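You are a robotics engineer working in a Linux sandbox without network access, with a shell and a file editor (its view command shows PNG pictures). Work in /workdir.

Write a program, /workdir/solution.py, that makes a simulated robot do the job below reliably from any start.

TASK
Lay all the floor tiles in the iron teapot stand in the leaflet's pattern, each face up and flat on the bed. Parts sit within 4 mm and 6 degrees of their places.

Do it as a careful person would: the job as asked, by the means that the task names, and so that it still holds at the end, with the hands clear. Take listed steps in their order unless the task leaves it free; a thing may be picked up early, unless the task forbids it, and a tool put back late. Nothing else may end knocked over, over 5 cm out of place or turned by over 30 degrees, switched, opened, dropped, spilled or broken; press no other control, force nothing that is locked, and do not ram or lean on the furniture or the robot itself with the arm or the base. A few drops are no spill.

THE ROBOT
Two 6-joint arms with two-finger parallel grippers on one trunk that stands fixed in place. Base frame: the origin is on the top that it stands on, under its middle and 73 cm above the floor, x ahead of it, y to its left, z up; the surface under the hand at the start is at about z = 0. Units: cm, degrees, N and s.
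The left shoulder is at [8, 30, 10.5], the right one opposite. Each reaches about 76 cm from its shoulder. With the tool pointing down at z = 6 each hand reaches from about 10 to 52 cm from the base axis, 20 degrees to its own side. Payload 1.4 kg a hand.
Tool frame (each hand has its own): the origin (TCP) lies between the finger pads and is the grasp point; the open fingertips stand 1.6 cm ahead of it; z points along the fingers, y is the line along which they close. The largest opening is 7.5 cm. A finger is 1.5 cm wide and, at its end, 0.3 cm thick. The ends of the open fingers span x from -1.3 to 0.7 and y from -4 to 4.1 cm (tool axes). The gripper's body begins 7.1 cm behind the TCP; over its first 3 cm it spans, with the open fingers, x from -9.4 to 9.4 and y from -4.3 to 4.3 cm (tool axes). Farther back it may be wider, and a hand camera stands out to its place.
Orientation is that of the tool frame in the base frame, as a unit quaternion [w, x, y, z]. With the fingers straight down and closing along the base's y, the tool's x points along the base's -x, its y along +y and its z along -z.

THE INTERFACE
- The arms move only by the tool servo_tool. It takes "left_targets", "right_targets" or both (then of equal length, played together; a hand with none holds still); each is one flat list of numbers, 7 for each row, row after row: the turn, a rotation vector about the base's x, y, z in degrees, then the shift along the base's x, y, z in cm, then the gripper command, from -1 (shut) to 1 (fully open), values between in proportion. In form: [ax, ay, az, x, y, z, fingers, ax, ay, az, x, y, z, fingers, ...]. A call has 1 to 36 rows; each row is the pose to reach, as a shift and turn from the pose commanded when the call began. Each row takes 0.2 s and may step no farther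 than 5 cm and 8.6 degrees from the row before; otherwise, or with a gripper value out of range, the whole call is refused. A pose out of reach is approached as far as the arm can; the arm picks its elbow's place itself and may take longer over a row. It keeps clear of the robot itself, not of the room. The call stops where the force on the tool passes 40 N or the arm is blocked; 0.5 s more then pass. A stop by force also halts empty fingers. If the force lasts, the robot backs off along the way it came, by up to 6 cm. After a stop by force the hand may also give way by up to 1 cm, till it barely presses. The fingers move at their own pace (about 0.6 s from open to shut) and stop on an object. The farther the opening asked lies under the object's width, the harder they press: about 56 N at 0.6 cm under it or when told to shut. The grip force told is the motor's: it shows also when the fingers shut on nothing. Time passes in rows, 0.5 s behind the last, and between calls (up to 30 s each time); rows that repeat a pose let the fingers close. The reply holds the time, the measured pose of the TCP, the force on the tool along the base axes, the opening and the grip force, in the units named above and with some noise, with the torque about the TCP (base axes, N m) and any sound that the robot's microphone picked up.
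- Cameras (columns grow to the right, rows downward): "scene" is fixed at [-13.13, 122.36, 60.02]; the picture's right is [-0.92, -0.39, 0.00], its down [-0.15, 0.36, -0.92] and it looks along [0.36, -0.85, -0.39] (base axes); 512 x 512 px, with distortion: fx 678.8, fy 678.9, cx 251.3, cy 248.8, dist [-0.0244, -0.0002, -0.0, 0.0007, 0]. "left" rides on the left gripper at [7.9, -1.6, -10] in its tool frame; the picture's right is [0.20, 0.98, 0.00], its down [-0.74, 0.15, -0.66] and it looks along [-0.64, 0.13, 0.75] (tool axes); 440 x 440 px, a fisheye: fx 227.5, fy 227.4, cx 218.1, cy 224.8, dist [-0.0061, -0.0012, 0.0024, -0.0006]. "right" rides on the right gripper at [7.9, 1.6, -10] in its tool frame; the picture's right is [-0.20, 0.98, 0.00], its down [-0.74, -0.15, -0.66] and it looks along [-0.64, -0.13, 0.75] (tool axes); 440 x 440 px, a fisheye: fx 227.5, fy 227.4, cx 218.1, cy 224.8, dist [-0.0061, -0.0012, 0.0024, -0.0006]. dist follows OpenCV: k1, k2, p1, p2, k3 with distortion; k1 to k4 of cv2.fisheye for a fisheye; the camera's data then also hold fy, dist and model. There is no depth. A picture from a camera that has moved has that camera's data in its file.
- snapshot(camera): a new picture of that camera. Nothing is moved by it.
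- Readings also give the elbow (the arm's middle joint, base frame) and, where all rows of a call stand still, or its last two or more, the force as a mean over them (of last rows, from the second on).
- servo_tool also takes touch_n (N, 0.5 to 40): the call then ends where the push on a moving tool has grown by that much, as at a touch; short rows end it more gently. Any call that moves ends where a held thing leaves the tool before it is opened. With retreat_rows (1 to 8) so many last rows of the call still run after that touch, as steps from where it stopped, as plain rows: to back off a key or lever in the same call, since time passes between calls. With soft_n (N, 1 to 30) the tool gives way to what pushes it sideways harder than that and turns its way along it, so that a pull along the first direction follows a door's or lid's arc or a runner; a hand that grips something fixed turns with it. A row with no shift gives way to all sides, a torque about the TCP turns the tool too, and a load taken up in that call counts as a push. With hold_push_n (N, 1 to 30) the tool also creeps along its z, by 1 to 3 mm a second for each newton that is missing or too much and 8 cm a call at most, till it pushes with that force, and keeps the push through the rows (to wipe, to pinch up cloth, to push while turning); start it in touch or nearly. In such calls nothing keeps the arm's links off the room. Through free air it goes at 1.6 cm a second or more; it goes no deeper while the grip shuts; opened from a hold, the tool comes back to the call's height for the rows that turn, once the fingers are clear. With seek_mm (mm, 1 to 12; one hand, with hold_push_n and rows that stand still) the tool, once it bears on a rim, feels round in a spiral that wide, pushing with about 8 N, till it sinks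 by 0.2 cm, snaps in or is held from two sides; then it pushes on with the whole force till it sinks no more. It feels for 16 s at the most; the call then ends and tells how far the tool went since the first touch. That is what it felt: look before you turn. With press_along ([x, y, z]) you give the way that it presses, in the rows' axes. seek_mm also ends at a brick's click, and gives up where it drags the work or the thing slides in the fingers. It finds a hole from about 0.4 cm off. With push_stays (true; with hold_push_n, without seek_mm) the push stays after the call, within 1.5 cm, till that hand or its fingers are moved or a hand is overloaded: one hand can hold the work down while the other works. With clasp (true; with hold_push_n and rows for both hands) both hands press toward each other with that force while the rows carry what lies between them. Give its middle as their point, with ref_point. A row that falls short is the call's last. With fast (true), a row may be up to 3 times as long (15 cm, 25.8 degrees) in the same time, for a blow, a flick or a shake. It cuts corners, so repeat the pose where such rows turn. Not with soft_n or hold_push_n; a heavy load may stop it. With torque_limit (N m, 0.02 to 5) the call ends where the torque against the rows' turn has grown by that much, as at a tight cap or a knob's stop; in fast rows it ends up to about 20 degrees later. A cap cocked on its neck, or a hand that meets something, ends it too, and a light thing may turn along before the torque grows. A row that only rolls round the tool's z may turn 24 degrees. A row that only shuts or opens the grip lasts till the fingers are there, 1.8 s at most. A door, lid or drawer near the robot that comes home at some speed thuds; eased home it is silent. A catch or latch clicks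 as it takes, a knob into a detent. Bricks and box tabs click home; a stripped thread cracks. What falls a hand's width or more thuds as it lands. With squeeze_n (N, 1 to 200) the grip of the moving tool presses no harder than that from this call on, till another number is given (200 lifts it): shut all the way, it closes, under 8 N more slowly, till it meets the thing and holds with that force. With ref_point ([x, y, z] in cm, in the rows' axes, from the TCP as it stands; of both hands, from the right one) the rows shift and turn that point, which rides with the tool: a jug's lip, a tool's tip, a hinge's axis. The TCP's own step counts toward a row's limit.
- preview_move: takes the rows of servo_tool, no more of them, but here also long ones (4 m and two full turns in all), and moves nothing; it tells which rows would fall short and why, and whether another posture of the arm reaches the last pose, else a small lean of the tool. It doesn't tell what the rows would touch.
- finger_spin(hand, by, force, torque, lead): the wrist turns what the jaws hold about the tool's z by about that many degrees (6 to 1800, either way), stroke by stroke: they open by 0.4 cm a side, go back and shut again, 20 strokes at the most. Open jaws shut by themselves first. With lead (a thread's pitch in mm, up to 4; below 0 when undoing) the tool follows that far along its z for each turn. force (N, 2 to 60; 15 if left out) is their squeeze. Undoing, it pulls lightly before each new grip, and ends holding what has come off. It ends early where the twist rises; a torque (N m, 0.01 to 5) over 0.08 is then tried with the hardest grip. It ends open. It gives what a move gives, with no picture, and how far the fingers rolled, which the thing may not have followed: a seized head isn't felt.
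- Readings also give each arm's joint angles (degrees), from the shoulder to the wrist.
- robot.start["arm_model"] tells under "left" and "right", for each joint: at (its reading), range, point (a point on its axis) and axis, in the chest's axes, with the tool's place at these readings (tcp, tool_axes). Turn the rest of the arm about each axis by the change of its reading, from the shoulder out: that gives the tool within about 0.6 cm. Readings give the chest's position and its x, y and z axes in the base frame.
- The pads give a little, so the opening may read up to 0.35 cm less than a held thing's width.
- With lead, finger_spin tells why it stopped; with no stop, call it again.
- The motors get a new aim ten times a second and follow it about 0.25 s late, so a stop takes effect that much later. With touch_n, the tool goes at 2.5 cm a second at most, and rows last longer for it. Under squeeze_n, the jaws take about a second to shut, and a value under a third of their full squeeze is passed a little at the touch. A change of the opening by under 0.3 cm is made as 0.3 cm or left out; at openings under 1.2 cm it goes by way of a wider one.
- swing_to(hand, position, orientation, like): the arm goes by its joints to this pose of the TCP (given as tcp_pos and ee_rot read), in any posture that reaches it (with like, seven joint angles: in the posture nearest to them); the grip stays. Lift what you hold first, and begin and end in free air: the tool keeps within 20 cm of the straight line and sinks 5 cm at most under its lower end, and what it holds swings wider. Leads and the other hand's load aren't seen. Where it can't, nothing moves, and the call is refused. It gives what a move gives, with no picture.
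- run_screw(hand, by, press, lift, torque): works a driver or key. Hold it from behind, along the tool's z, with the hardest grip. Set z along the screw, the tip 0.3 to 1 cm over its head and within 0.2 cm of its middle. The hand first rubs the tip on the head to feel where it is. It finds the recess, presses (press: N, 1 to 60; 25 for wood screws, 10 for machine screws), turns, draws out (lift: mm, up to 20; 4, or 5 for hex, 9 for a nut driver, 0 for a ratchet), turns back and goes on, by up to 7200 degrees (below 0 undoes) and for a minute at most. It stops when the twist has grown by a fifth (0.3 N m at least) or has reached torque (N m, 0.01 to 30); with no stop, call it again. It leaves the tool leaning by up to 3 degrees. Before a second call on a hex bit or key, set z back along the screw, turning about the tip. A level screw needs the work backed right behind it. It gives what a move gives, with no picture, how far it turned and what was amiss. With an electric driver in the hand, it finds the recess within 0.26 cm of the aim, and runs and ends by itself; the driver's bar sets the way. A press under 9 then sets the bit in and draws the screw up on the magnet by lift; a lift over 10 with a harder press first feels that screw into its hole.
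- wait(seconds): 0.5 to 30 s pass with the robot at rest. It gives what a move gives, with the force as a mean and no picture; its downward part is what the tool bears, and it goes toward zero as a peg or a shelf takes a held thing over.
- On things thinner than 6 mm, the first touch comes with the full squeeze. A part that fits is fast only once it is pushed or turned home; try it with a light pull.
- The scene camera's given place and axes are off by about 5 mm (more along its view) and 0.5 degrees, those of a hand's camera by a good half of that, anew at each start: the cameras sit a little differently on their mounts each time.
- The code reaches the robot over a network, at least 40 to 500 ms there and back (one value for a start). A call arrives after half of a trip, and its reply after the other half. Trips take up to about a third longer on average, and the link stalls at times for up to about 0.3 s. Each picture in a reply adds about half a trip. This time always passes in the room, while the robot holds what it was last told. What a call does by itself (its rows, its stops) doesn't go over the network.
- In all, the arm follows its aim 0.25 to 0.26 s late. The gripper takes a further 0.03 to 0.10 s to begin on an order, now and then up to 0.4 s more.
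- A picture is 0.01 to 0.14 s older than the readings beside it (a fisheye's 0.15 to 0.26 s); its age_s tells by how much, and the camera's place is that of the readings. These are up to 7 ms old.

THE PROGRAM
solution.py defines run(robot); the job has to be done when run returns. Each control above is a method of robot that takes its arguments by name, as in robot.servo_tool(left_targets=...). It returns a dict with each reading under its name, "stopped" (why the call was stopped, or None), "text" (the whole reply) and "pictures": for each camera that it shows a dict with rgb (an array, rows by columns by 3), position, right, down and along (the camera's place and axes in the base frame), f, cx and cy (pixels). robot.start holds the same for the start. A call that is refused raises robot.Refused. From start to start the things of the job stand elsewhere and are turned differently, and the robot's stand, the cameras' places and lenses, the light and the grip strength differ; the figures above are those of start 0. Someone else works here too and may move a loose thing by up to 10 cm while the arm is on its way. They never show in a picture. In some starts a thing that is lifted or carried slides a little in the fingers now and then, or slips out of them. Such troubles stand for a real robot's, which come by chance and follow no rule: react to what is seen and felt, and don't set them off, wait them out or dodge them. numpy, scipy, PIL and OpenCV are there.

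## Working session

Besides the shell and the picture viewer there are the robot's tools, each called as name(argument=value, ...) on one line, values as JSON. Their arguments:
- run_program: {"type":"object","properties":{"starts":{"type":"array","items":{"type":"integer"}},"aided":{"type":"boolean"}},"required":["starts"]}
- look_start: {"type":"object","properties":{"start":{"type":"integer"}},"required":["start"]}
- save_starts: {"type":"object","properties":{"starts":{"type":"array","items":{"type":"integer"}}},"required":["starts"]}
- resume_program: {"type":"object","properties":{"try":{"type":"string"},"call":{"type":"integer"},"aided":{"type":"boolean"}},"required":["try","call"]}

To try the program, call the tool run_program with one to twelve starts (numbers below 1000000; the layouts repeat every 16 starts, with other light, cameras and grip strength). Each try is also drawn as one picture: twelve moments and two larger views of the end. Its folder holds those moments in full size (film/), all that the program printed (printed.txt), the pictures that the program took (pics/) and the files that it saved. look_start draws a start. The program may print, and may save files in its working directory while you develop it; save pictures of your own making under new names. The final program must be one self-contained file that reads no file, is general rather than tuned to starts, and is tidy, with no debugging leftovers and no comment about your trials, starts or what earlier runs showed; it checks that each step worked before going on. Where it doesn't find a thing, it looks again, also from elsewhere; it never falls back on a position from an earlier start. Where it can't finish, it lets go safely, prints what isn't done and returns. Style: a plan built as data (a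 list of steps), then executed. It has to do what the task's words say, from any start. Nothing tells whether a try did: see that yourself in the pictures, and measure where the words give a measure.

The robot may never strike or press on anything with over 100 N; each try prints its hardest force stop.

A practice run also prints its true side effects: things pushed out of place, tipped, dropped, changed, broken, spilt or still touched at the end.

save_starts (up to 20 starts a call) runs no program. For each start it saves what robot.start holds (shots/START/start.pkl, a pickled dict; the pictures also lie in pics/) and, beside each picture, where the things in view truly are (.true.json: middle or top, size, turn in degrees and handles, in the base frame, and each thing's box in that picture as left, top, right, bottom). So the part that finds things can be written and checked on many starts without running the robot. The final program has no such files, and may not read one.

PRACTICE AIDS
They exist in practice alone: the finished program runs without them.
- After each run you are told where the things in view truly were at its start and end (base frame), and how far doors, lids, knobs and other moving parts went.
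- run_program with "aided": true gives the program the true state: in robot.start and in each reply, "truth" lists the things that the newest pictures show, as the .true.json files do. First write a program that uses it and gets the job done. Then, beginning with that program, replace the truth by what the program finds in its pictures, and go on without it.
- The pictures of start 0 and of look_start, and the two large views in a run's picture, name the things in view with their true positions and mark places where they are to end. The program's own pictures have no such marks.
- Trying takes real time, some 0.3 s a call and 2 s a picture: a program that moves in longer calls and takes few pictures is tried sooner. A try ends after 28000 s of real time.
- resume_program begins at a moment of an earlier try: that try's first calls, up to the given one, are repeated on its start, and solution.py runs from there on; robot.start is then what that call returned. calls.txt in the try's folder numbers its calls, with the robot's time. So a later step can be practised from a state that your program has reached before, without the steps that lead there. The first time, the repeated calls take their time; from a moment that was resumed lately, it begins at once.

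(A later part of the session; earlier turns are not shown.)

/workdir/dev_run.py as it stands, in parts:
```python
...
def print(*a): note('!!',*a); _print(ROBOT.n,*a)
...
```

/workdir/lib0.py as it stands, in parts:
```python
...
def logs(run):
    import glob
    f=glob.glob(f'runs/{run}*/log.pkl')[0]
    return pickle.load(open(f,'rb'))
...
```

run_program(starts=[5,8,11,17,2,3,4,7,10,13,14,0])

```text
start 5: the program ran to its end; ended at 552 s after 209 calls; force stops 0; side effects: none; picture: runs/015_start5/film.png
truly, at the start (base frame, cm): iron teapot stand middle [28.9, -34.5, 1.1], turned -88.0 degrees; long border tile middle [42.6, -39.0, 0.6], turned -70.0 degrees; long border tile middle [18.2, -25.3, 0.6], turned -92.0 degrees; short border tile middle [10.9, -4.2, 0.6], turned 69.0 degrees; short border tile middle [45.5, -72.2, 0.6], turned 91.0 degrees; small triangle tile middle [9.2, -15.5, 0.6], turned -132.0 degrees; small triangle tile middle [23.0, -1.6, 0.6], turned 97.0 degrees; small triangle tile middle [23.1, -57.6, 0.6], turned 104.0 degrees; small triangle tile middle [55.5, -65.3, 0.6], turned 104.0 degrees; large triangle tile middle [35.9, -10.9, 0.6], turned 129.0 degrees; large triangle tile middle [43.8, 0.1, 0.6], turned 7.0 degrees; large triangle tile middle [44.7, -54.3, 0.6], turned 14.0 degrees; large triangle tile middle [22.1, -69.8, 0.6], turned -107.0 degrees; flower tile middle [50.1, -6.8, 0.6], turned 92.0 degrees; flower tile middle [10.2, -45.8, 0.6], turned -79.0 degrees; flower tile middle [30.5, 3.4, 0.6], turned -60.0 degrees
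truly, at the end (base frame, cm): iron teapot stand middle [28.9, -34.5, 1.1], turned -88.0 degrees; long border tile middle [42.6, -39.0, 0.6], turned -70.0 degrees; long border tile middle [18.2, -25.3, 0.6], turned -92.0 degrees; short border tile middle [10.9, -4.2, 0.6], turned 69.0 degrees; short border tile middle [19.0, -60.3, 0.6], turned 150.0 degrees; small triangle tile middle [9.2, -15.5, 0.6], turned -132.0 degrees; small triangle tile middle [23.0, -1.6, 0.6], turned 97.0 degrees; small triangle tile middle [23.1, -57.6, 0.6], turned 104.0 degrees; small triangle tile middle [51.2, -61.5, 0.6], turned 92.0 degrees; large triangle tile middle [35.9, -10.9, 0.6], turned 129.0 degrees; large triangle tile middle [43.8, 0.1, 0.6], turned 7.0 degrees; large triangle tile middle [34.9, -54.3, 0.6], turned 11.0 degrees; large triangle tile middle [22.1, -69.8, 0.6], turned -107.0 degrees; flower tile middle [39.5, -22.9, 0.6], turned 92.0 degrees; flower tile middle [10.2, -45.8, 0.6], turned -79.0 degrees; flower tile middle [30.5, 3.4, 0.6], turned -60.0 degrees
85 fetch the far tiles: a small triangle doesn't lie as it was last seen
140 fetch the far tiles: the fingers missed a small triangle
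145 fetch the far tiles: a small triangle doesn't lie as it was last seen
159 fetch the far tiles: a small triangle doesn't lie as it was last seen
190 fetch the far tiles: the right arm stopped: it fell short
209 fetch the far tiles: a pushed small triangle isn't to be seen
209 Not done: fetch the far tiles
real 873 cpu 111

start 8: the program ran to its end; ended at 1581 s after 641 calls; force stops 0; side effects: none; picture: runs/015_start8/film.png
truly, at the start (base frame, cm): iron teapot stand middle [32.5, -35.0, 1.1], turned -90.0 degrees; long border tile middle [44.2, -38.4, 0.6], turned -86.0 degrees; long border tile middle [6.6, -44.7, 0.6], turned 4.0 degrees; short border tile middle [34.3, -12.8, 0.6], turned -34.0 degrees; short border tile middle [36.6, -73.7, 0.6], turned 149.0 degrees; small triangle tile middle [20.7, -15.2, 0.6], turned -113.0 degrees; small triangle tile middle [35.8, 0.6, 0.6], turned 51.0 degrees; small triangle tile middle [43.4, -56.3, 0.6], turned -153.0 degrees; small triangle tile middle [19.9, -51.4, 0.6], turned -172.0 degrees; large triangle tile middle [51.5, -2.3, 0.6], turned -98.0 degrees; large triangle tile middle [26.7, -2.1, 0.6], turned 156.0 degrees; large triangle tile middle [23.3, -63.0, 0.6], turned 49.0 degrees; large triangle tile middle [8.8, -68.9, 0.6], turned -138.0 degrees; flower tile middle [18.8, -28.0, 0.6], turned -64.0 degrees; flower tile middle [18.3, -37.3, 0.6], turned -146.0 degrees; flower tile middle [22.8, 9.8, 0.6], turned -90.0 degrees
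truly, at the end (base frame, cm): iron teapot stand middle [32.5, -35.0, 1.1], turned -90.0 degrees; long border tile middle [27.7, -34.9, 2.0], turned -90.0 degrees; long border tile middle [37.3, -34.9, 2.0], turned -90.0 degrees; short border tile middle [32.4, -23.0, 2.0], turned 0.0 degrees; short border tile middle [32.4, -47.0, 2.0], turned 180.0 degrees; small triangle tile middle [29.7, -44.9, 2.0], turned 131.0 degrees; small triangle tile middle [35.3, -45.1, 2.0], turned -135.0 degrees; small triangle tile middle [35.2, -24.9, 2.0], turned -45.0 degrees; small triangle tile middle [29.7, -25.1, 2.0], turned 48.0 degrees; large triangle tile middle [30.5, -31.4, 2.0], turned -90.0 degrees; large triangle tile middle [34.3, -31.2, 2.0], turned 90.0 degrees; large triangle tile middle [30.5, -38.6, 2.0], turned -90.0 degrees; large triangle tile middle [34.1, -38.5, 2.0], turned 90.0 degrees; flower tile middle [32.4, -42.1, 2.0], turned -135.0 degrees; flower tile middle [32.3, -27.8, 2.0], turned 137.0 degrees; flower tile middle [32.3, -34.9, 2.0], turned -135.0 degrees
60 fetch the far tiles: the right arm stopped: stopped in row 5 (right hand): the held thing left the tool; the commanded pose is now the measured one
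325 the small triangle at (9.885, -2.685) doesn't lie right
459 the red flower at (-7.2, 0) doesn't lie right
real 1829 cpu 131

start 11: the program ran to its end; ended at 1765 s after 779 calls; force stops 0; side effects: none; picture: runs/015_start11/film.png
truly, at the start (base frame, cm): iron teapot stand middle [33.3, -15.2, 1.1], turned -90.0 degrees; long border tile middle [45.7, -10.3, 0.6], turned -93.0 degrees; long border tile middle [12.2, 8.3, 0.6], turned -86.0 degrees; short border tile middle [49.7, 12.5, 0.6], turned 35.0 degrees; short border tile middle [45.9, -33.3, 0.6], turned -101.0 degrees; small triangle tile middle [38.4, 7.1, 0.6], turned 31.0 degrees; small triangle tile middle [31.5, -38.4, 0.6], turned -79.0 degrees; large triangle tile middle [47.9, 29.0, 0.6], turned -77.0 degrees; large triangle tile middle [36.3, 23.6, 0.6], turned 142.0 degrees; large triangle tile middle [41.2, -47.4, 0.6], turned 5.0 degrees; large triangle tile middle [22.7, -47.2, 0.6], turned 135.0 degrees; flower tile middle [22.9, 9.6, 0.6], turned -41.0 degrees; flower tile middle [13.7, -14.9, 0.6], turned 97.0 degrees; flower tile middle [31.1, 6.4, 0.6], turned -166.0 degrees; tile leaflet middle [61.8, -18.0, 13.3], turned -90.0 degrees
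truly, at the end (base frame, cm): iron teapot stand middle [33.3, -15.2, 1.1], turned -90.0 degrees; long border tile middle [38.1, -15.3, 2.0], turned -90.0 degrees; long border tile middle [28.5, -15.3, 2.0], turned -90.0 degrees; short border tile middle [33.3, -27.2, 2.0], turned -180.0 degrees; short border tile middle [33.4, -3.2, 2.0], turned -180.0 degrees; small triangle tile middle [30.5, -25.3, 2.0], turned 135.0 degrees; small triangle tile middle [36.1, -5.4, 2.0], turned -45.0 degrees; small triangle tile middle [30.5, -5.5, 2.0], turned 47.0 degrees; small triangle tile middle [35.8, -25.2, 2.0], turned -135.0 degrees; large triangle tile middle [35.0, -19.1, 2.0], turned 90.0 degrees; large triangle tile middle [31.3, -18.9, 2.0], turned -90.0 degrees; large triangle tile middle [35.3, -11.8, 2.0], turned 90.0 degrees; large triangle tile middle [31.4, -11.8, 2.0], turned -89.0 degrees; flower tile middle [33.1, -22.5, 2.0], turned -135.0 degrees; flower tile middle [33.2, -8.3, 2.0], turned -133.0 degrees; flower tile middle [33.1, -15.5, 2.0], turned -45.0 degrees
246 lay the small triangle at (9.885, -2.685): no room for the fingers at a small triangle
278 the small triangle at (9.885, -2.685) doesn't lie right
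280 lay the small triangle at (-9.885, 2.685): no room for the fingers at a small triangle
434 the red flower at (7.2, 0) doesn't lie right
526 the large triangle at (3.6, -1.82) doesn't lie right
real 2027 cpu 144

start 17: the program ran to its end; ended at 450 s after 177 calls; force stops 0; side effects: none; picture: runs/015_start17/film.png
truly, at the start (base frame, cm): iron teapot stand middle [40.9, 14.4, 1.1], turned -136.0 degrees; long border tile middle [48.9, 8.6, 0.6], turned -137.0 degrees; long border tile middle [27.3, 36.8, 0.6], turned -121.0 degrees; short border tile middle [65.1, 36.1, 0.6], turned -56.0 degrees; short border tile middle [21.9, -3.5, 0.6], turned -79.0 degrees; small triangle tile middle [72.3, 30.3, 0.6], turned -126.0 degrees; small triangle tile middle [33.2, 25.6, 0.6], turned -105.0 degrees; small triangle tile middle [17.5, -13.8, 0.6], turned 56.0 degrees; small triangle tile middle [26.8, 17.6, 0.6], turned 92.0 degrees; large triangle tile middle [78.7, 28.0, 0.6], turned 67.0 degrees; large triangle tile middle [50.2, 46.0, 0.6], turned 17.0 degrees; large triangle tile middle [11.7, -10.1, 0.6], turned -126.0 degrees; large triangle tile middle [8.4, 4.6, 0.6], turned 46.0 degrees; flower tile middle [38.6, 54.4, 0.6], turned -155.0 degrees; flower tile middle [22.7, -18.4, 0.6], turned 152.0 degrees; flower tile middle [59.5, 58.0, 0.6], turned -26.0 degrees
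truly, at the end (base frame, cm): iron teapot stand middle [40.9, 14.4, 1.1], turned -136.0 degrees; long border tile middle [48.9, 8.6, 0.6], turned -137.0 degrees; long border tile middle [27.3, 36.8, 0.6], turned -121.0 degrees; short border tile middle [35.2, 32.9, 0.6], turned -71.0 degrees; short border tile middle [21.9, -3.5, 0.6], turned -79.0 degrees; small triangle tile middle [63.7, 29.1, 0.6], turned -118.0 degrees; small triangle tile middle [33.2, 25.6, 0.6], turned -105.0 degrees; small triangle tile middle [17.5, -13.8, 0.6], turned 56.0 degrees; small triangle tile middle [26.8, 17.6, 0.6], turned 92.0 degrees; large triangle tile middle [78.7, 28.0, 0.6], turned 67.0 degrees; large triangle tile middle [50.2, 46.1, 0.6], turned 18.0 degrees; large triangle tile middle [11.7, -10.1, 0.6], turned -126.0 degrees; large triangle tile middle [8.4, 4.6, 0.6], turned 46.0 degrees; flower tile middle [38.6, 54.4, 0.6], turned -155.0 degrees; flower tile middle [22.7, -18.4, 0.6], turned 152.0 degrees; flower tile middle [38.2, 42.8, 0.6], turned -26.0 degrees
53 fetch the far tiles: a blue flower doesn't lie as it was last seen
99 fetch the far tiles: a pushed short border isn't to be seen
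115 fetch the far tiles: a pushed short border isn't to be seen
149 fetch the far tiles: a small triangle doesn't lie as it was last seen
164 fetch the far tiles: a pushed small triangle isn't to be seen
177 fetch the far tiles: a pushed small triangle isn't to be seen
177 Not done: fetch the far tiles
real 852 cpu 114

start 2: the program ran to its end; ended at 373 s after 170 calls; force stops 0; side effects: none; picture: runs/015_start2/film.png
truly, at the start (base frame, cm): iron teapot stand middle [42.0, 17.2, 1.1], turned -134.0 degrees; long border tile middle [55.2, 15.5, 0.6], turned -135.0 degrees; long border tile middle [32.0, 22.4, 0.6], turned 44.0 degrees; short border tile middle [44.2, 40.3, 0.6], turned -42.0 degrees; short border tile middle [28.7, -21.6, 0.6], turned -156.0 degrees; small triangle tile middle [59.3, 37.5, 0.6], turned 122.0 degrees; small triangle tile middle [79.0, 23.8, 0.6], turned 122.0 degrees; small triangle tile middle [18.0, -21.3, 0.6], turned 29.0 degrees; small triangle tile middle [17.2, 1.6, 0.6], turned -150.0 degrees; large triangle tile middle [49.4, 60.0, 0.6], turned 17.0 degrees; large triangle tile middle [34.0, 47.0, 0.6], turned 15.0 degrees; large triangle tile middle [18.3, 25.6, 0.6], turned 147.0 degrees; flower tile middle [77.4, 42.2, 0.6], turned 115.0 degrees; flower tile middle [22.6, -5.1, 0.6], turned -62.0 degrees; flower tile middle [70.2, 35.7, 0.6], turned 119.0 degrees; tile leaflet middle [63.9, -0.7, 13.3], turned -131.0 degrees
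truly, at the end (base frame, cm): iron teapot stand middle [42.0, 17.2, 1.1], turned -134.0 degrees; long border tile middle [32.0, 22.4, 0.6], turned 44.0 degrees; short border tile middle [44.2, 40.3, 0.6], turned -42.0 degrees; short border tile middle [28.7, -21.6, 0.6], turned -156.0 degrees; small triangle tile middle [40.6, 35.2, 0.6], turned 92.0 degrees; small triangle tile middle [79.0, 23.8, 0.6], turned 122.0 degrees; small triangle tile middle [18.0, -21.3, 0.6], turned 29.0 degrees; large triangle tile middle [35.6, 40.0, 0.6], turned 17.0 degrees; large triangle tile middle [34.0, 47.0, 0.6], turned 15.0 degrees; large triangle tile middle [18.3, 25.6, 0.6], turned 147.0 degrees; flower tile middle [74.5, 40.9, 0.6], turned 104.0 degrees; flower tile middle [22.6, -5.1, 0.6], turned -62.0 degrees; flower tile middle [33.0, 32.7, 0.6], turned 174.0 degrees; tile leaflet middle [63.9, -0.7, 13.3], turned -131.0 degrees
119 fetch the far tiles: a pushed blue flower isn't to be seen
150 fetch the far tiles: a red flower doesn't lie as it was last seen
158 fetch the far tiles: the left arm refused to move: row 4 steps farther than a row can; nothing moved
162 fetch the far tiles: the left arm refused to move: row 4 steps farther than a row can; nothing moved
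166 fetch the far tiles: the left arm refused to move: row 4 steps farther than a row can; nothing moved
170 fetch the far tiles: the left arm refused to move: row 4 steps farther than a row can; nothing moved
170 Not done: fetch the far tiles
real 747 cpu 94

start 3: the program ran to its end; ended at 484 s after 215 calls; force stops 0; side effects: none; picture: runs/015_start3/film.png
truly, at the start (base frame, cm): iron teapot stand middle [40.0, -14.8, 1.1], turned -39.0 degrees; long border tile middle [53.2, -10.4, 0.6], turned -45.0 degrees; long border tile middle [34.6, -39.3, 0.6], turned -163.0 degrees; short border tile middle [16.0, -18.0, 0.6], turned 153.0 degrees; short border tile middle [59.7, -42.5, 0.6], turned -153.0 degrees; small triangle tile middle [8.0, 5.4, 0.6], turned 70.0 degrees; small triangle tile middle [15.2, 2.6, 0.6], turned -27.0 degrees; small triangle tile middle [67.3, -35.1, 0.6], turned 128.0 degrees; small triangle tile middle [68.8, -46.5, 0.6], turned -110.0 degrees; large triangle tile middle [29.5, 6.5, 0.6], turned -132.0 degrees; large triangle tile middle [30.5, -26.0, 0.6], turned -88.0 degrees; large triangle tile middle [75.8, -22.0, 0.6], turned -39.0 degrees; large triangle tile middle [64.0, -28.0, 0.6], turned 12.0 degrees; flower tile middle [36.6, 17.2, 0.6], turned -44.0 degrees; flower tile middle [42.9, -49.6, 0.6], turned -128.0 degrees; flower tile middle [15.5, 15.7, 0.6], turned 22.0 degrees
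truly, at the end (base frame, cm): iron teapot stand middle [40.0, -14.8, 1.1], turned -39.0 degrees; long border tile middle [53.2, -10.4, 0.6], turned -45.0 degrees; long border tile middle [34.6, -39.3, 0.6], turned -163.0 degrees; short border tile middle [16.0, -18.0, 0.6], turned 153.0 degrees; short border tile middle [38.0, -30.8, 0.6], turned 177.0 degrees; small triangle tile middle [8.0, 5.4, 0.6], turned 70.0 degrees; small triangle tile middle [15.2, 2.6, 0.6], turned -27.0 degrees; small triangle tile middle [35.6, -26.3, 0.6], turned 118.0 degrees; small triangle tile middle [58.5, -42.8, 0.6], turned -113.0 degrees; large triangle tile middle [29.5, 6.5, 0.6], turned -132.0 degrees; large triangle tile middle [30.5, -26.0, 0.6], turned -88.0 degrees; large triangle tile middle [75.8, -22.0, 0.6], turned -39.0 degrees; large triangle tile middle [38.4, -43.5, 0.6], turned 42.0 degrees; flower tile middle [36.6, 17.2, 0.6], turned -44.0 degrees; flower tile middle [42.9, -49.6, 0.6], turned -128.0 degrees; flower tile middle [15.5, 15.7, 0.6], turned 22.0 degrees
120 fetch the far tiles: a pushed small triangle isn't to be seen
124 fetch the far tiles: a small triangle doesn't lie as it was last seen
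145 fetch the far tiles: a pushed small triangle isn't to be seen
186 fetch the far tiles: a pushed small triangle isn't to be seen
201 fetch the far tiles: a pushed small triangle isn't to be seen
215 fetch the far tiles: a pushed small triangle isn't to be seen
215 Not done: fetch the far tiles
real 907 cpu 130

start 4: the program ran to its end; ended at 324 s after 150 calls; force stops 0; side effects: none; picture: runs/015_start4/film.png
truly, at the start (base frame, cm): iron teapot stand middle [39.9, -21.1, 1.1], turned -45.0 degrees; long border tile middle [49.0, -15.6, 0.6], turned 139.0 degrees; long border tile middle [35.7, -49.0, 0.6], turned -29.0 degrees; short border tile middle [24.2, 10.5, 0.6], turned -170.0 degrees; short border tile middle [57.6, -41.3, 0.6], turned 100.0 degrees; small triangle tile middle [20.3, -27.3, 0.6], turned -173.0 degrees; small triangle tile middle [21.8, -0.5, 0.6], turned -156.0 degrees; small triangle tile middle [46.4, -46.8, 0.6], turned -70.0 degrees; small triangle tile middle [32.5, -31.0, 0.6], turned 88.0 degrees; large triangle tile middle [13.2, -22.9, 0.6], turned -153.0 degrees; large triangle tile middle [7.1, -10.4, 0.6], turned 20.0 degrees; large triangle tile middle [73.7, -32.4, 0.6], turned -28.0 degrees; large triangle tile middle [51.8, -51.9, 0.6], turned 12.0 degrees; flower tile middle [36.0, 8.8, 0.6], turned 115.0 degrees; flower tile middle [38.0, -37.5, 0.6], turned -14.0 degrees; flower tile middle [9.0, 3.2, 0.6], turned 147.0 degrees
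truly, at the end (base frame, cm): iron teapot stand middle [39.9, -21.1, 1.1], turned -45.0 degrees; long border tile middle [49.0, -15.6, 0.6], turned 139.0 degrees; long border tile middle [35.7, -49.0, 0.6], turned -29.0 degrees; short border tile middle [24.2, 10.5, 0.6], turned -170.0 degrees; short border tile middle [27.9, -29.8, 0.6], turned 99.0 degrees; small triangle tile middle [20.3, -27.3, 0.6], turned -173.0 degrees; small triangle tile middle [21.8, -0.5, 0.6], turned -156.0 degrees; small triangle tile middle [46.4, -46.8, 0.6], turned -70.0 degrees; small triangle tile middle [32.5, -31.0, 0.6], turned 88.0 degrees; large triangle tile middle [13.2, -22.9, 0.6], turned -153.0 degrees; large triangle tile middle [7.1, -10.4, 0.6], turned 20.0 degrees; large triangle tile middle [73.7, -32.4, 0.6], turned -28.0 degrees; large triangle tile middle [30.0, -39.9, 0.6], turned -18.0 degrees; flower tile middle [36.0, 8.8, 0.6], turned 115.0 degrees; flower tile middle [38.0, -37.5, 0.6], turned -14.0 degrees; flower tile middle [9.0, 3.2, 0.6], turned 147.0 degrees
115 fetch the far tiles: the right arm refused to move: row 4 steps farther than a row can; nothing moved
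122 fetch the far tiles: the right arm refused to move: row 4 steps farther than a row can; nothing moved
129 fetch the far tiles: the right arm refused to move: row 4 steps farther than a row can; nothing moved
136 fetch the far tiles: the right arm refused to move: row 4 steps farther than a row can; nothing moved
143 fetch the far tiles: the right arm refused to move: row 4 steps farther than a row can; nothing moved
150 fetch the far tiles: the right arm refused to move: row 4 steps farther than a row can; nothing moved
150 Not done: fetch the far tiles
real 727 cpu 95

start 7: the program ran to its end; ended at 481 s after 180 calls; force stops 0; side effects: none; picture: runs/015_start7/film.png
truly, at the start (base frame, cm): iron teapot stand middle [39.9, -22.7, 1.1], turned -45.0 degrees; long border tile middle [45.3, -13.7, 0.6], turned -41.0 degrees; long border tile middle [37.1, -35.7, 0.6], turned -53.0 degrees; short border tile middle [10.4, -9.8, 0.6], turned 53.0 degrees; short border tile middle [60.4, -43.1, 0.6], turned -80.0 degrees; small triangle tile middle [30.1, -0.4, 0.6], turned 14.0 degrees; small triangle tile middle [19.0, -14.3, 0.6], turned 106.0 degrees; small triangle tile middle [55.0, -56.2, 0.6], turned 56.0 degrees; small triangle tile middle [35.3, -50.9, 0.6], turned 94.0 degrees; large triangle tile middle [32.2, 12.5, 0.6], turned 150.0 degrees; large triangle tile middle [23.1, -35.3, 0.6], turned -76.0 degrees; large triangle tile middle [48.2, -49.4, 0.6], turned 0.0 degrees; large triangle tile middle [45.8, -63.1, 0.6], turned 39.0 degrees; flower tile middle [23.9, -8.7, 0.6], turned -152.0 degrees; flower tile middle [69.8, -35.5, 0.6], turned -157.0 degrees; flower tile middle [12.0, 3.0, 0.6], turned 154.0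 degrees
truly, at the end (base frame, cm): iron teapot stand middle [39.5, -22.5, 1.1], turned -46.0 degrees; long border tile middle [45.3, -13.7, 0.6], turned -41.0 degrees; long border tile middle [37.1, -35.7, 0.6], turned -53.0 degrees; short border tile middle [10.4, -9.8, 0.6], turned 53.0 degrees; short border tile middle [29.0, -41.4, 0.6], turned -86.0 degrees; small triangle tile middle [30.1, -0.4, 0.6], turned 14.0 degrees; small triangle tile middle [19.0, -14.3, 0.6], turned 106.0 degrees; small triangle tile middle [44.6, -53.6, 0.6], turned 63.0 degrees; small triangle tile middle [35.3, -50.9, 0.6], turned 94.0 degrees; large triangle tile middle [32.2, 12.5, 0.6], turned 150.0 degrees; large triangle tile middle [23.1, -35.3, 0.6], turned -76.0 degrees; large triangle tile middle [48.2, -49.4, 0.6], turned 0.0 degrees; large triangle tile middle [36.3, -43.9, 0.6], turned -106.0 degrees; flower tile middle [23.9, -8.7, 0.6], turned -152.0 degrees; flower tile middle [69.8, -35.5, 0.6], turned -157.0 degrees; flower tile middle [12.0, 3.0, 0.6], turned 154.0 degrees
60 fetch the far tiles: a pushed large triangle isn't to be seen
99 fetch the far tiles: a pushed small triangle isn't to be seen
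112 fetch the far tiles: a pushed small triangle isn't to be seen
125 fetch the far tiles: a pushed small triangle isn't to be seen
139 fetch the far tiles: a pushed short border isn't to be seen
180 fetch the far tiles: a red flower doesn't lie as it was last seen
180 Not done: fetch the far tiles
real 896 cpu 110

start 10: the program ran to its end; ended at 1742 s after 676 calls; force stops 0; side effects: none; picture: runs/015_start10/film.png
truly, at the start (base frame, cm): iron teapot stand middle [31.5, -37.5, 1.1], turned -89.0 degrees; long border tile middle [45.7, -28.5, 0.6], turned 94.0 degrees; long border tile middle [20.2, -39.1, 0.6], turned -87.0 degrees; short border tile middle [12.1, 0.4, 0.6], turned -36.0 degrees; short border tile middle [9.1, -48.2, 0.6], turned 108.0 degrees; small triangle tile middle [15.0, -35.8, 0.6], turned -76.0 degrees; small triangle tile middle [47.2, -11.9, 0.6], turned 63.0 degrees; small triangle tile middle [30.7, -67.9, 0.6], turned 29.0 degrees; small triangle tile middle [29.7, -59.6, 0.6], turned 9.0 degrees; large triangle tile middle [29.1, -11.0, 0.6], turned 65.0 degrees; large triangle tile middle [27.0, 12.4, 0.6], turned -164.0 degrees; large triangle tile middle [52.3, -59.7, 0.6], turned -117.0 degrees; large triangle tile middle [18.6, -64.4, 0.6], turned 60.0 degrees; flower tile middle [8.7, -15.6, 0.6], turned -142.0 degrees; flower tile middle [40.8, -61.8, 0.6], turned 149.0 degrees; flower tile middle [35.4, 6.0, 0.6], turned -72.0 degrees
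truly, at the end (base frame, cm): iron teapot stand middle [31.5, -37.5, 1.1], turned -89.0 degrees; long border tile middle [36.3, -37.3, 2.0], turned -89.0 degrees; long border tile middle [26.7, -37.5, 2.0], turned -89.0 degrees; short border tile middle [31.6, -49.5, 2.0], turned 1.0 degrees; short border tile middle [31.1, -25.5, 2.0], turned -179.0 degrees; small triangle tile middle [28.9, -47.5, 2.0], turned 133.0 degrees; small triangle tile middle [34.5, -47.5, 2.0], turned -134.0 degrees; small triangle tile middle [33.8, -27.4, 2.0], turned -44.0 degrees; small triangle tile middle [28.4, -27.7, 2.0], turned 48.0 degrees; large triangle tile middle [29.4, -34.0, 2.0], turned -88.0 degrees; large triangle tile middle [33.2, -40.8, 2.0], turned 92.0 degrees; large triangle tile middle [29.5, -41.2, 2.0], turned -89.0 degrees; large triangle tile middle [33.2, -33.6, 2.0], turned 93.0 degrees; flower tile middle [31.2, -30.3, 2.0], turned 138.0 degrees; flower tile middle [31.5, -44.6, 2.0], turned -45.0 degrees; flower tile middle [31.0, -37.4, 2.6], turned -44.0 degrees
48 fetch the far tiles: a large triangle doesn't lie as it was last seen
74 fetch the far tiles: a pushed large triangle isn't to be seen
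87 fetch the far tiles: a pushed large triangle isn't to be seen
132 lay the long border at (0, -4.7): the right arm stopped: stopped in row 6 (right hand): the held thing left the tool; the commanded pose is now the measured one
381 lay the small triangle at (-9.885, -2.685): the fingers missed a small triangle
392 lay the small triangle at (-9.885, -2.685): the fingers missed a small triangle
619 the large triangle at (-3.6, -1.82) doesn't lie right
675 the blue flower at (0, 0) doesn't lie right
real 1925 cpu 133

start 13: the program ran to its end; ended at 2334 s after 891 calls; force stops 0; side effects: none; picture: runs/015_start13/film.png
truly, at the start (base frame, cm): iron teapot stand middle [40.3, -15.6, 1.1], turned -47.0 degrees; long border tile middle [55.5, -8.9, 0.6], turned -45.0 degrees; long border tile middle [31.0, -35.6, 0.6], turned 128.0 degrees; short border tile middle [24.4, 5.3, 0.6], turned 89.0 degrees; short border tile middle [35.9, -26.4, 0.6], turned -48.0 degrees; small triangle tile middle [20.8, 17.4, 0.6], turned 71.0 degrees; small triangle tile middle [37.4, 7.3, 0.6], turned 97.0 degrees; small triangle tile middle [60.1, -32.6, 0.6], turned -159.0 degrees; small triangle tile middle [63.4, -22.8, 0.6], turned 63.0 degrees; large triangle tile middle [6.6, -15.7, 0.6], turned -103.0 degrees; large triangle tile middle [10.8, 3.2, 0.6], turned 137.0 degrees; large triangle tile middle [41.0, -49.6, 0.6], turned 60.0 degrees; large triangle tile middle [57.3, -46.3, 0.6], turned -42.0 degrees; flower tile middle [20.5, -4.5, 0.6], turned -43.0 degrees; flower tile middle [66.6, -38.7, 0.6], turned -43.0 degrees; flower tile middle [24.0, -18.0, 0.6], turned 21.0 degrees
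truly, at the end (base frame, cm): iron teapot stand middle [40.3, -15.6, 1.1], turned -47.0 degrees; long border tile middle [36.8, -18.8, 2.0], turned 133.0 degrees; long border tile middle [43.8, -12.3, 2.0], turned 133.0 degrees; short border tile middle [48.4, -24.4, 2.0], turned 43.0 degrees; short border tile middle [32.0, -6.9, 2.0], turned 43.0 degrees; small triangle tile middle [49.3, -20.9, 2.0], turned -92.0 degrees; small triangle tile middle [35.5, -6.3, 2.0], turned -2.0 degrees; small triangle tile middle [45.1, -24.8, 2.0], turned 177.0 degrees; small triangle tile middle [31.4, -10.3, 2.0], turned 89.0 degrees; large triangle tile middle [36.5, -14.5, 2.0], turned -47.0 degrees; large triangle tile middle [39.1, -11.9, 2.0], turned 134.0 degrees; large triangle tile middle [44.0, -17.0, 2.0], turned 133.0 degrees; large triangle tile middle [41.2, -19.5, 2.0], turned -47.0 degrees; flower tile middle [35.3, -10.4, 2.0], turned -90.0 degrees; flower tile middle [45.0, -20.9, 2.0], turned -1.0 degrees; flower tile middle [40.3, -15.7, 2.0], turned -2.0 degrees
141 fetch the far tiles: the fingers missed a small triangle
151 fetch the far tiles: the fingers missed a small triangle
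156 fetch the far tiles: a small triangle doesn't lie as it was last seen
622 lay the large triangle at (3.6, -1.82): the right arm stopped: stopped in row 6 (right hand): the held thing left the tool; the commanded pose is now the measured one
real 2507 cpu 130

start 14: the program ran to its end; ended at 264 s after 120 calls; force stops 0; side effects: none; picture: runs/015_start14/film.png
truly, at the start (base frame, cm): iron teapot stand middle [39.5, 16.5, 1.1], turned -135.0 degrees; long border tile middle [43.3, 3.7, 0.6], turned -137.0 degrees; long border tile middle [35.3, 33.1, 0.6], turned -154.0 degrees; short border tile middle [75.0, 21.3, 0.6], turned -56.0 degrees; short border tile middle [23.8, -2.7, 0.6], turned -143.0 degrees; small triangle tile middle [46.7, 43.8, 0.6], turned 38.0 degrees; small triangle tile middle [62.5, 40.2, 0.6], turned 55.0 degrees; small triangle tile middle [26.4, -22.3, 0.6], turned 52.0 degrees; small triangle tile middle [35.6, -12.2, 0.6], turned -44.0 degrees; large triangle tile middle [53.0, 49.9, 0.6], turned 134.0 degrees; large triangle tile middle [51.9, 34.0, 0.6], turned -19.0 degrees; large triangle tile middle [29.4, -7.7, 0.6], turned -126.0 degrees; large triangle tile middle [15.6, 5.5, 0.6], turned 155.0 degrees; flower tile middle [72.7, 40.4, 0.6], turned -175.0 degrees; flower tile middle [17.4, 20.8, 0.6], turned 131.0 degrees; flower tile middle [38.0, 55.4, 0.6], turned 120.0 degrees
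truly, at the end (base frame, cm): iron teapot stand middle [39.5, 16.5, 1.1], turned -135.0 degrees; long border tile middle [43.3, 3.7, 0.6], turned -137.0 degrees; long border tile middle [35.3, 33.1, 0.6], turned -154.0 degrees; short border tile middle [23.8, -2.7, 0.6], turned -143.0 degrees; small triangle tile middle [46.7, 43.8, 0.6], turned 38.0 degrees; small triangle tile middle [37.7, 39.8, 0.6], turned 28.0 degrees; small triangle tile middle [26.4, -22.3, 0.6], turned 52.0 degrees; small triangle tile middle [35.6, -12.2, 0.6], turned -44.0 degrees; large triangle tile middle [53.0, 49.9, 0.6], turned 134.0 degrees; large triangle tile middle [51.9, 34.0, 0.6], turned -19.0 degrees; large triangle tile middle [29.4, -7.7, 0.6], turned -126.0 degrees; large triangle tile middle [15.6, 5.5, 0.6], turned 155.0 degrees; flower tile middle [72.7, 40.4, 0.6], turned -175.0 degrees; flower tile middle [17.4, 20.8, 0.6], turned 131.0 degrees; flower tile middle [38.0, 55.4, 0.6], turned 120.0 degrees
69 fetch the far tiles: a small triangle has slipped in the fingers
92 fetch the far tiles: the left arm refused to move: row 4 steps farther than a row can; nothing moved
99 fetch the far tiles: the left arm refused to move: row 4 steps farther than a row can; nothing moved
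106 fetch the far tiles: the left arm refused to move: row 4 steps farther than a row can; nothing moved
113 fetch the far tiles: the left arm refused to move: row 4 steps farther than a row can; nothing moved
120 fetch the far tiles: the left arm refused to move: row 4 steps farther than a row can; nothing moved
120 Not done: fetch the far tiles
real 637 cpu 88

start 0: the program ran to its end; ended at 1494 s after 597 calls; force stops 0; side effects: none; picture: runs/015_start0/film.png
truly, at the start (base frame, cm): iron teapot stand middle [32.5, 5.0, 1.1], turned -90.0 degrees; long border tile middle [47.0, 3.3, 0.6], turned -95.0 degrees; long border tile middle [22.8, 4.3, 0.6], turned 91.0 degrees; short border tile middle [42.1, 31.9, 0.6], turned 90.0 degrees; short border tile middle [15.3, -22.4, 0.6], turned -167.0 degrees; small triangle tile middle [34.4, 34.1, 0.6], turned -115.0 degrees; small triangle tile middle [37.7, 45.8, 0.6], turned -105.0 degrees; small triangle tile middle [46.8, -23.1, 0.6], turned -51.0 degrees; small triangle tile middle [30.0, -33.7, 0.6], turned 24.0 degrees; large triangle tile middle [48.4, 37.7, 0.6], turned 133.0 degrees; large triangle tile middle [20.6, 42.1, 0.6], turned 152.0 degrees; large triangle tile middle [45.4, -14.9, 0.6], turned 143.0 degrees; large triangle tile middle [33.2, -23.1, 0.6], turned 99.0 degrees; flower tile middle [14.0, -6.2, 0.6], turned -127.0 degrees; flower tile middle [46.4, 49.3, 0.6], turned -11.0 degrees; tile leaflet middle [62.0, 6.7, 13.3], turned -91.0 degrees
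truly, at the end (base frame, cm): iron teapot stand middle [32.5, 5.0, 1.1], turned -90.0 degrees; long border tile middle [37.3, 5.0, 2.0], turned 90.0 degrees; long border tile middle [27.7, 5.0, 2.0], turned 90.0 degrees; short border tile middle [32.4, 17.0, 2.0], turned 0.0 degrees; short border tile middle [32.4, -7.0, 2.0], turned 180.0 degrees; small triangle tile middle [29.6, 15.0, 2.0], turned 45.0 degrees; small triangle tile middle [35.1, 15.0, 2.0], turned -42.0 degrees; small triangle tile middle [35.3, -5.0, 2.0], turned -135.0 degrees; small triangle tile middle [29.8, -5.1, 2.0], turned 136.0 degrees; large triangle tile middle [34.5, 1.3, 2.0], turned 90.0 degrees; large triangle tile middle [34.2, 8.8, 2.0], turned 90.0 degrees; large triangle tile middle [30.5, 1.5, 2.0], turned -90.0 degrees; large triangle tile middle [30.5, 8.6, 2.0], turned -90.0 degrees; flower tile middle [32.4, 12.3, 2.0], turned -135.0 degrees; flower tile middle [32.5, -2.3, 2.0], turned -44.0 degrees; flower tile middle [32.3, 5.1, 2.0], turned 135.0 degrees
real 1775 cpu 131
```

```bash
cd /workdir
for s in 5 17 2 3; do echo == $s; cut -c1-150 runs/015_start$s/trace.txt | grep -v -E 'check_hold|bear_down|hover|learn|let_go'; done
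```

```text
== 5
  44 confirm large triangle [33.6  95.91 65.55]
  46 confirm large triangle [  23.42  -69.18 -107.38]
  49 confirm red flower [50.46 -5.97  2.53]
  51 take short border [ 46.51 -71.45  91.34] right 180 43
  64   take [ 0.21  0.04 -0.08 -0.02  0.1  -0.04] open 2.03
  64 set_aside [ 20.   -59.75 151.34]
  81 confirm small triangle [ 56.81 -64.14 -30.86]
  83 take small triangle [ 56.76 -64.11 -30.46] right 0 43
  85 !! fetch the far tiles: a small triangle doesn't lie as it was last seen
  87 confirm red flower [50.38 -6.01  2.07]
  91 confirm red flower [50.42 -5.98  2.43]
  99 confirm small triangle [ 56.78 -64.06 -29.87]
 101 take red flower [50.43 -5.95  2.42] right 0 25
 114   take [-0.16 -0.03 -0.14  0.04  0.12  0.3 ] open 4.93
 114 set_aside [ 40.   -22.25   2.42]
 130 take small triangle [ 56.72 -64.03 -29.95] right 0 43
 140 !! fetch the far tiles: the fingers missed a small triangle
 143 take small triangle [ 56.75 -64.   -29.67] right 0 43
 145 !! fetch the far tiles: a small triangle doesn't lie as it was last seen
 155 confirm small triangle [ 56.76 -64.3  -27.86]
 157 take small triangle [ 56.7  -64.3  -27.81] right 0 43
 159 !! fetch the far tiles: a small triangle doesn't lie as it was last seen
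 169 confirm small triangle [ 56.79 -64.36 -26.62]
 173 confirm small triangle [ 56.51 -64.64 107.75]
 175 confirm large triangle [ 35.79 -53.64  12.02]
 177 push small triangle [ 56.46 -64.68 107.73] right tilt 45 [-3.54  3.54  0.  ]
 190 !! fetch the far tiles: the right arm stopped: it fell short
 190 confirm large triangle [ 35.81 -53.65  12.04]
 194 confirm small triangle [ 54.66 -63.   103.13]
 196 push small triangle [ 54.65 -62.98 103.38] right tilt 45 [-3.54  3.54  0.  ]
 209 !! fetch the far tiles: a pushed small triangle isn't to be seen
 209 !! Not done: fetch the far tiles
== 17
  44 confirm long border [49.19  9.58 44.62]
  46 confirm long border [-8.88 23.51 46.23]
  48 confirm blue flower [57.73 57.48 64.13]
  51 take blue flower [57.7  57.49 65.03] left 0 43
  53 !! fetch the far tiles: a blue flower doesn't lie as it was last seen
  55 confirm blue flower [58.52 59.3  66.48]
  57 take blue flower [58.55 59.31 65.96] left 0 43
  70   take [-0.07  0.02 -0.2   0.06  0.18  0.11] open 4.93
  70 set_aside [37.5  43.6  65.96]
  86 push short border [ 64.7   37.47 125.62] left tilt 35 [-5.  0.  0.]
  99 !! fetch the far tiles: a pushed short border isn't to be seen
  99 confirm short border [ 60.99  37.24 117.55]
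 101 push short border [ 61.    37.24 117.52] left tilt 20 [-5.  0.  0.]
 115 !! fetch the far tiles: a pushed short border isn't to be seen
 115 confirm short border [ 57.69  36.68 110.68]
 117 take short border [ 57.67  36.67 110.6 ] left 0 -35
 130   take [ 0.2   0.03 -0.51  0.01 -0.42  0.02] open 2.07
 130 set_aside [ 35.   33.6 110.6]
 147 push small triangle [71.86 32.12  9.71] left tilt 52 [-5.  0.  0.]
 149 !! fetch the far tiles: a small triangle doesn't lie as it was last seen
 151 confirm small triangle [  72.     31.72 -125.77]
 153 push small triangle [  72.03   31.74 -125.55] left tilt 45 [-5.  0.  0.]
 164 !! fetch the far tiles: a pushed small triangle isn't to be seen
 164 confirm small triangle [  67.84   31.1  -116.18]
 166 push small triangle [  67.84   31.09 -116.32] left tilt 35 [-5.  0.  0.]
 177 !! fetch the far tiles: a pushed small triangle isn't to be seen
 177 !! Not done: fetch the far tiles
== 2
  46 confirm blue flower [69.38 35.05 28.26]
  48 confirm large triangle [48.94 59.73 15.98]
  50 take large triangle [48.88 59.67 15.91] left 0 25
  63   take [-0.    0.03  0.04  0.06 -0.08 -0.61] open 3.36
  63 set_aside [34.87 39.8  15.91]
  78 take small triangle [ 58.53  36.89 121.54] left 0 -25
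  90   take [-0.17  0.05  0.04 -0.16 -0.03  0.41] open 2.3
  90 set_aside [39.87 34.8  91.54]
 105 push blue flower [69.46 35.   27.98] left tilt 45 [-5.  0.  0.]
 119 !! fetch the far tiles: a pushed blue flower isn't to be seen
 119 confirm blue flower [65.49 35.02 23.83]
 121 take blue flower [65.49 35.01 23.68] left 0 35
 134   take [-0.06  0.02  0.06  0.07  0.2   0.25] open 4.92
 134 set_aside [32.37 32.3  83.68]
 148 push red flower [76.81 41.4  24.6 ] left tilt 66 [-5.  0.  0.]
 150 !! fetch the far tiles: a red flower doesn't lie as it was last seen
 152 confirm red flower [73.92 40.19 12.85]
 154 push red flower [73.86 40.19 13.19] left tilt 58 [-5.  0.  0.]
 158 !! fetch the far tiles: the left arm refused to move: row 4 steps farther than a row can; nothing moved
 158 push red flower [73.8  40.17 13.51] left tilt 58 [-5.  0.  0.]
 162 !! fetch the far tiles: the left arm refused to move: row 4 steps farther than a row can; nothing moved
 162 push red flower [73.79 40.18 13.54] left tilt 58 [-5.  0.  0.]
 166 !! fetch the far tiles: the left arm refused to move: row 4 steps farther than a row can; nothing moved
 166 push red flower [73.78 40.17 13.55] left tilt 58 [-5.  0.  0.]
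 170 !! fetch the far tiles: the left arm refused to move: row 4 steps farther than a row can; nothing moved
 170 !! Not done: fetch the far tiles
== 3
  54 confirm small triangle [  67.93  -48.02 -112.37]
  56 take short border [ 58.89 -43.76  25.59] right 0 35
  66   take [ 0.04 -0.05  0.    0.14  0.03  0.46] open 2.04
  66 set_aside [ 37.5  -31.63 175.59]
  81 take large triangle [ 63.48 -29.38  10.32] right 0 35
  94   take [ 0.09 -0.05  0.1   0.01 -0.09 -0.12] open 3.33
  94 set_aside [ 37.5  -44.13  40.32]
 108 push small triangle [ 66.62 -36.57 126.72] right tilt 35 [-5.  0.  0.]
 120 !! fetch the far tiles: a pushed small triangle isn't to be seen
 120 confirm small triangle [ 63.25 -37.03 118.18]
 122 take small triangle [ 63.24 -37.04 118.09] right 180 43
 124 !! fetch the far tiles: a small triangle doesn't lie as it was last seen
 132 confirm small triangle [ 63.18 -37.01 118.12]
 134 push small triangle [ 63.23 -37.   117.26] right tilt 35 [-5.  0.  0.]
 145 !! fetch the far tiles: a pushed small triangle isn't to be seen
 145 confirm small triangle [ 59.75 -37.52 116.78]
 147 take small triangle [ 59.74 -37.53 117.  ] right 180 35
 158   take [ 0.   -0.21  0.11 -0.24 -0.04  0.12] open 2.29
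 158 set_aside [ 35.   -26.63 117.  ]
 173 push small triangle [  67.96  -47.83 -111.54] right tilt 45 [-4.62  1.91  0.  ]
 186 !! fetch the far tiles: a pushed small triangle isn't to be seen
 186 confirm small triangle [  64.16  -46.38 -112.42]
 188 push small triangle [  64.15  -46.38 -112.31] right tilt 35 [-4.62  1.91  0.  ]
 201 !! fetch the far tiles: a pushed small triangle isn't to be seen
 201 confirm small triangle [  60.76  -44.92 -112.38]
 203 push small triangle [  60.76  -44.96 -112.43] right tilt 35 [-4.62  1.91  0.  ]
 215 !! fetch the far tiles: a pushed small triangle isn't to be seen
 215 !! Not done: fetch the far tiles
```

```bash
cd /workdir && cat t1.py t7.py lib0.py; python - <<'E'
from lib0 import *
L=logs('015_start17')
print([i for i,l in enumerate(L) if l[0]=='snapshot' and i>44])
E
```

```text
import os; os.environ['OMP_NUM_THREADS']='1'; os.environ['OPENBLAS_NUM_THREADS']='1'
from sol import *
from lib0 import *
import sys,time
np.set_printoptions(precision=2,suppress=True,linewidth=200)
class Fake:
    def __init__(s,start): s.start=start
def overlay(w,v,sc=2):
    im=cv2.resize(v.rgb.astype(np.uint8),None,fx=sc,fy=sc,interpolation=cv2.INTER_CUBIC)
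    for t in w.things:
        P=apply(inv(v.camera)@w.pose(t),t.kind.border)
        for p in v.lens.project(P)[P[:,2]>0]: cv2.circle(im,tuple(int(x) for x in ((p+.5)*sc-.5)*16),14,(0,255,0) if t.seen_in is v else (255,0,255),-1,cv2.LINE_AA,4)
    for p in v.lens.project(apply(inv(w.mount(v.arm)),FINGER_EDGES.points)) if v.opening>7.3 else []: cv2.circle(im,tuple(int(x) for x in ((p+.5)*sc-.5)*16),10,(255,255,0),-1,cv2.LINE_AA,4)
    return im[:int(320*sc)]
def colours(v,sc=2):
    pal=np.array([[160,160,160],[0,160,0],[255,120,0],[255,255,255],[0,0,0],[0,0,255],[255,0,255]],np.uint8)
    return cv2.resize(pal[v.colours]//(2-v.clear[...,None]),None,fx=sc,fy=sc,interpolation=cv2.INTER_NEAREST)[:int(320*sc)]
def replay(run):
    L=logs(run); r=Fake(L[0][2]); arms=[Arm(r,'left',1),Arm(r,'right',-1)]; w=World(r,arms); V=[]
    for name,kw,rep,_ in L[1:]:
        if name=='servo_tool':
            for a in arms:
                k=a.name+'_targets'
                if k in kw:
                    row=np.array(kw[k][-7:]); t=a.aim@inv(TCP_TO_HAND); a.read(rep)
                    a.aim=pose(turn(row[:3]*DEG)[:3,:3]@t[:3,:3],t[:3,3]+row[3:6])@TCP_TO_HAND
        elif name=='snapshot' and kw['camera']!='scene':
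            a=[a for a in arms if a.name==kw['camera']][0]; V.append(View(a,w.lenses[a],rep['pictures'][a.name]['rgb']))
    return w,V
def truth(s):
    T={}
    for k in (s%16,s%16+16,s%16+32,s%16+48):
        try: d,t=load(k)
        except Exception: continue
        for th in t: T[(th['name'],tuple(np.round(th['centre'])))]=th
    return list(T.values())
def report(w,s):
    T=truth(s)
    for t in w.things:
        f=flatten(w.pose(t)); th=min(T,key=lambda th:norm(f[:2]-th['centre'][:2]))
        print(f'{t.kind.name:15s}',t.trust,f[:2],'err',f[:2]-th['centre'][:2],round(wrap(f[2]-th['yaw']*DEG,t.kind.period)/DEG,1),th['name'][:12])
if __name__=='__main__':
    s=int(sys.argv[1]); w,V=replay(f'008_start{s}'); ims=[]
    for v in V[1::5]: w.find_fingers(v); print(v.arm.name,w.state[w.parts[v.arm][:6]]/[1,1,1,DEG,DEG,DEG])
    w.belief=.05
    for v in V: w.study(v)
    w.belief=1
    t0=time.time(); w.find_leaflet(V); print('leaflet',time.time()-t0,w.leaflet_score,flatten(w.leaflet@shift(9.65*Y))/[1,1,DEG]); w.things=[w.stand]
    for v in V:
        t0=time.time(); w.study(v); print(round(time.time()-t0,1),len(w.things),sum(t.seen_in is v for t in w.things),end=' | '); ims.append(overlay(w,v,1))
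    print(); report(w,s)
    for a in w.arms: print((w.state[w.parts[a]].reshape(6,6)/np.array([[1,1,1,DEG,DEG,DEG]]*2+[[DEG]*6]*4)))
    sheet(ims,'v/a.png',6,.62)
# debug the fits of one look:  t7.py RUN kindprefix n...
from t6 import *
_fit=View.fit
def fit(s,edges,start,spread,*a,**k):
    r=_fit(s,edges,start,spread,*a,**k)
    kind=[q for q in KINDS.values() if q.edges is edges]
    if kind and kind[0].name.startswith(sys.argv[2]) and norm(start[:3,3])<MAXD:
        print('  fit',kind[0].name,(s.camera@start)[:3,3],None if r is None else (round(r.support,2),round(r.doubt,1),untwist(inv(start)@r.pose)/[1,1,1,DEG,DEG,DEG],'tone',sample(s.tone,s.lens.project(apply(r.pose,kind[0].top))).mean(0),round(norm(r.pose[:3,3]),1)))
    return r
View.fit=fit; MAXD=25
_m=World.measure
def m(s,view,edges,predict,*a,**k):
    r=_m(s,view,edges,predict,*a,**k)
    if [q for q in KINDS.values() if q.edges is edges and q.name.startswith(sys.argv[2])] and norm(predict(0.)[:3,3])<MAXD: print('   ->',r)
    return r
World.measure=m
ims=[]
for n in map(int,sys.argv[3:]):
    k,w,v=restore(sys.argv[1],n); print(n,'grain',v.grain); w.study(v)
    ims+=[cv2.resize(v.rgb.astype(np.uint8),None,fx=2,fy=2,interpolation=cv2.INTER_CUBIC)[140:560,230:650],overlay(w,v,2)[140:560,230:650]]
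sheet(ims,'v/a.png',4,.9)
import pickle, json, numpy as np, cv2
def load(s):
    d=pickle.load(open(f'shots/{s}/start.pkl','rb'))
    t={}
    allt=[]
    for c in ['scene','left','right']:
        for th in json.load(open(f'shots/{s}/pics/000_{c}.true.json'))['things']:
            key=(th['name'],tuple(th.get('centre',th.get('top'))))
            if key not in t: t[key]=th; allt.append(th)
    return d,allt
def logs(run):
    import glob
    f=glob.glob(f'runs/{run}*/log.pkl')[0]
    return pickle.load(open(f,'rb'))
def sheet(ims,name,cols=4,scale=1):
    ims=list(ims)
    while len(ims)%cols: ims.append(ims[0]*0)
    im=np.vstack([np.hstack(ims[i:i+cols]) for i in range(0,len(ims),cols)])
    cv2.imwrite(name,cv2.resize(np.ascontiguousarray(im[...,::-1]),None,fx=scale,fy=scale,interpolation=cv2.INTER_CUBIC if scale>1 else cv2.INTER_AREA))
[46, 48, 51, 53, 55, 57, 59, 67, 72, 77, 86, 88, 99, 101, 103, 115, 117, 119, 127, 132, 138, 147, 149, 151, 153, 155, 164, 166, 168, 177]
```

```bash
cd /workdir && python - <<'E'
from lib0 import *
L=logs('015_start5')
print([i for i,l in enumerate(L) if l[0]=='snapshot' and i>44])
E
sed -i 's/MAXD=25/MAXD=32/' t7.py; python t7.py 015_start5 small 83 85 101 132
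```

```text
[46, 49, 51, 53, 61, 66, 72, 81, 83, 85, 87, 89, 91, 93, 96, 99, 101, 103, 111, 116, 120, 130, 132, 145, 147, 149, 152, 155, 157, 159, 161, 163, 166, 169, 171, 173, 175, 177, 179, 192, 194, 196, 198, 209]
83 grain 2.236068
  fit small triangle [ 56.81 -64.14  -0.  ] (np.float64(0.77), np.float64(1.3), array([-0.14, -0.07, -0.11, -0.04,  0.16,  0.34]), 'tone', array([0.4 , 0.2 , 0.02], dtype=float32), np.float64(25.0))
   -> True
85 grain 2.236068
  fit small triangle [ 56.76 -64.11   0.  ] (np.float64(0.69), np.float64(1.8), array([ 0.03,  0.03,  0.07,  0.  , -0.1 ,  0.21]), 'tone', array([0.45, 0.2 , 0.02], dtype=float32), np.float64(15.5))
   -> False
  fit small triangle [ 56.62 -64.47  -0.  ] (np.float64(1.0), np.float64(3.9), array([-0.04, -0.01, -0.03,  0.04,  0.06, -4.51]), 'tone', array([0.49, 0.19, 0.02], dtype=float32), np.float64(15.6))
   -> False
  fit small triangle [ 56.62 -64.47  -0.  ] (np.float64(1.0), np.float64(3.9), array([ 0.02,  0.02, -0.01,  0.  ,  0.02, -4.5 ]), 'tone', array([0.49, 0.19, 0.02], dtype=float32), np.float64(15.6))
   -> True
101 grain 2.236068
  fit small triangle [ 56.78 -64.06   0.  ] (np.float64(0.8), np.float64(1.7), array([-0.08, -0.01, -0.04, -0.  ,  0.06,  0.03]), 'tone', array([0.41, 0.2 , 0.02], dtype=float32), np.float64(24.6))
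   -> True
132 grain 2.236068
  fit small triangle [ 56.72 -64.03   0.  ] (np.float64(0.71), np.float64(1.8), array([ 0.04,  0.19,  0.01,  0.09, -0.02,  0.33]), 'tone', array([0.43, 0.2 , 0.03], dtype=float32), np.float64(16.3))
   -> True
```

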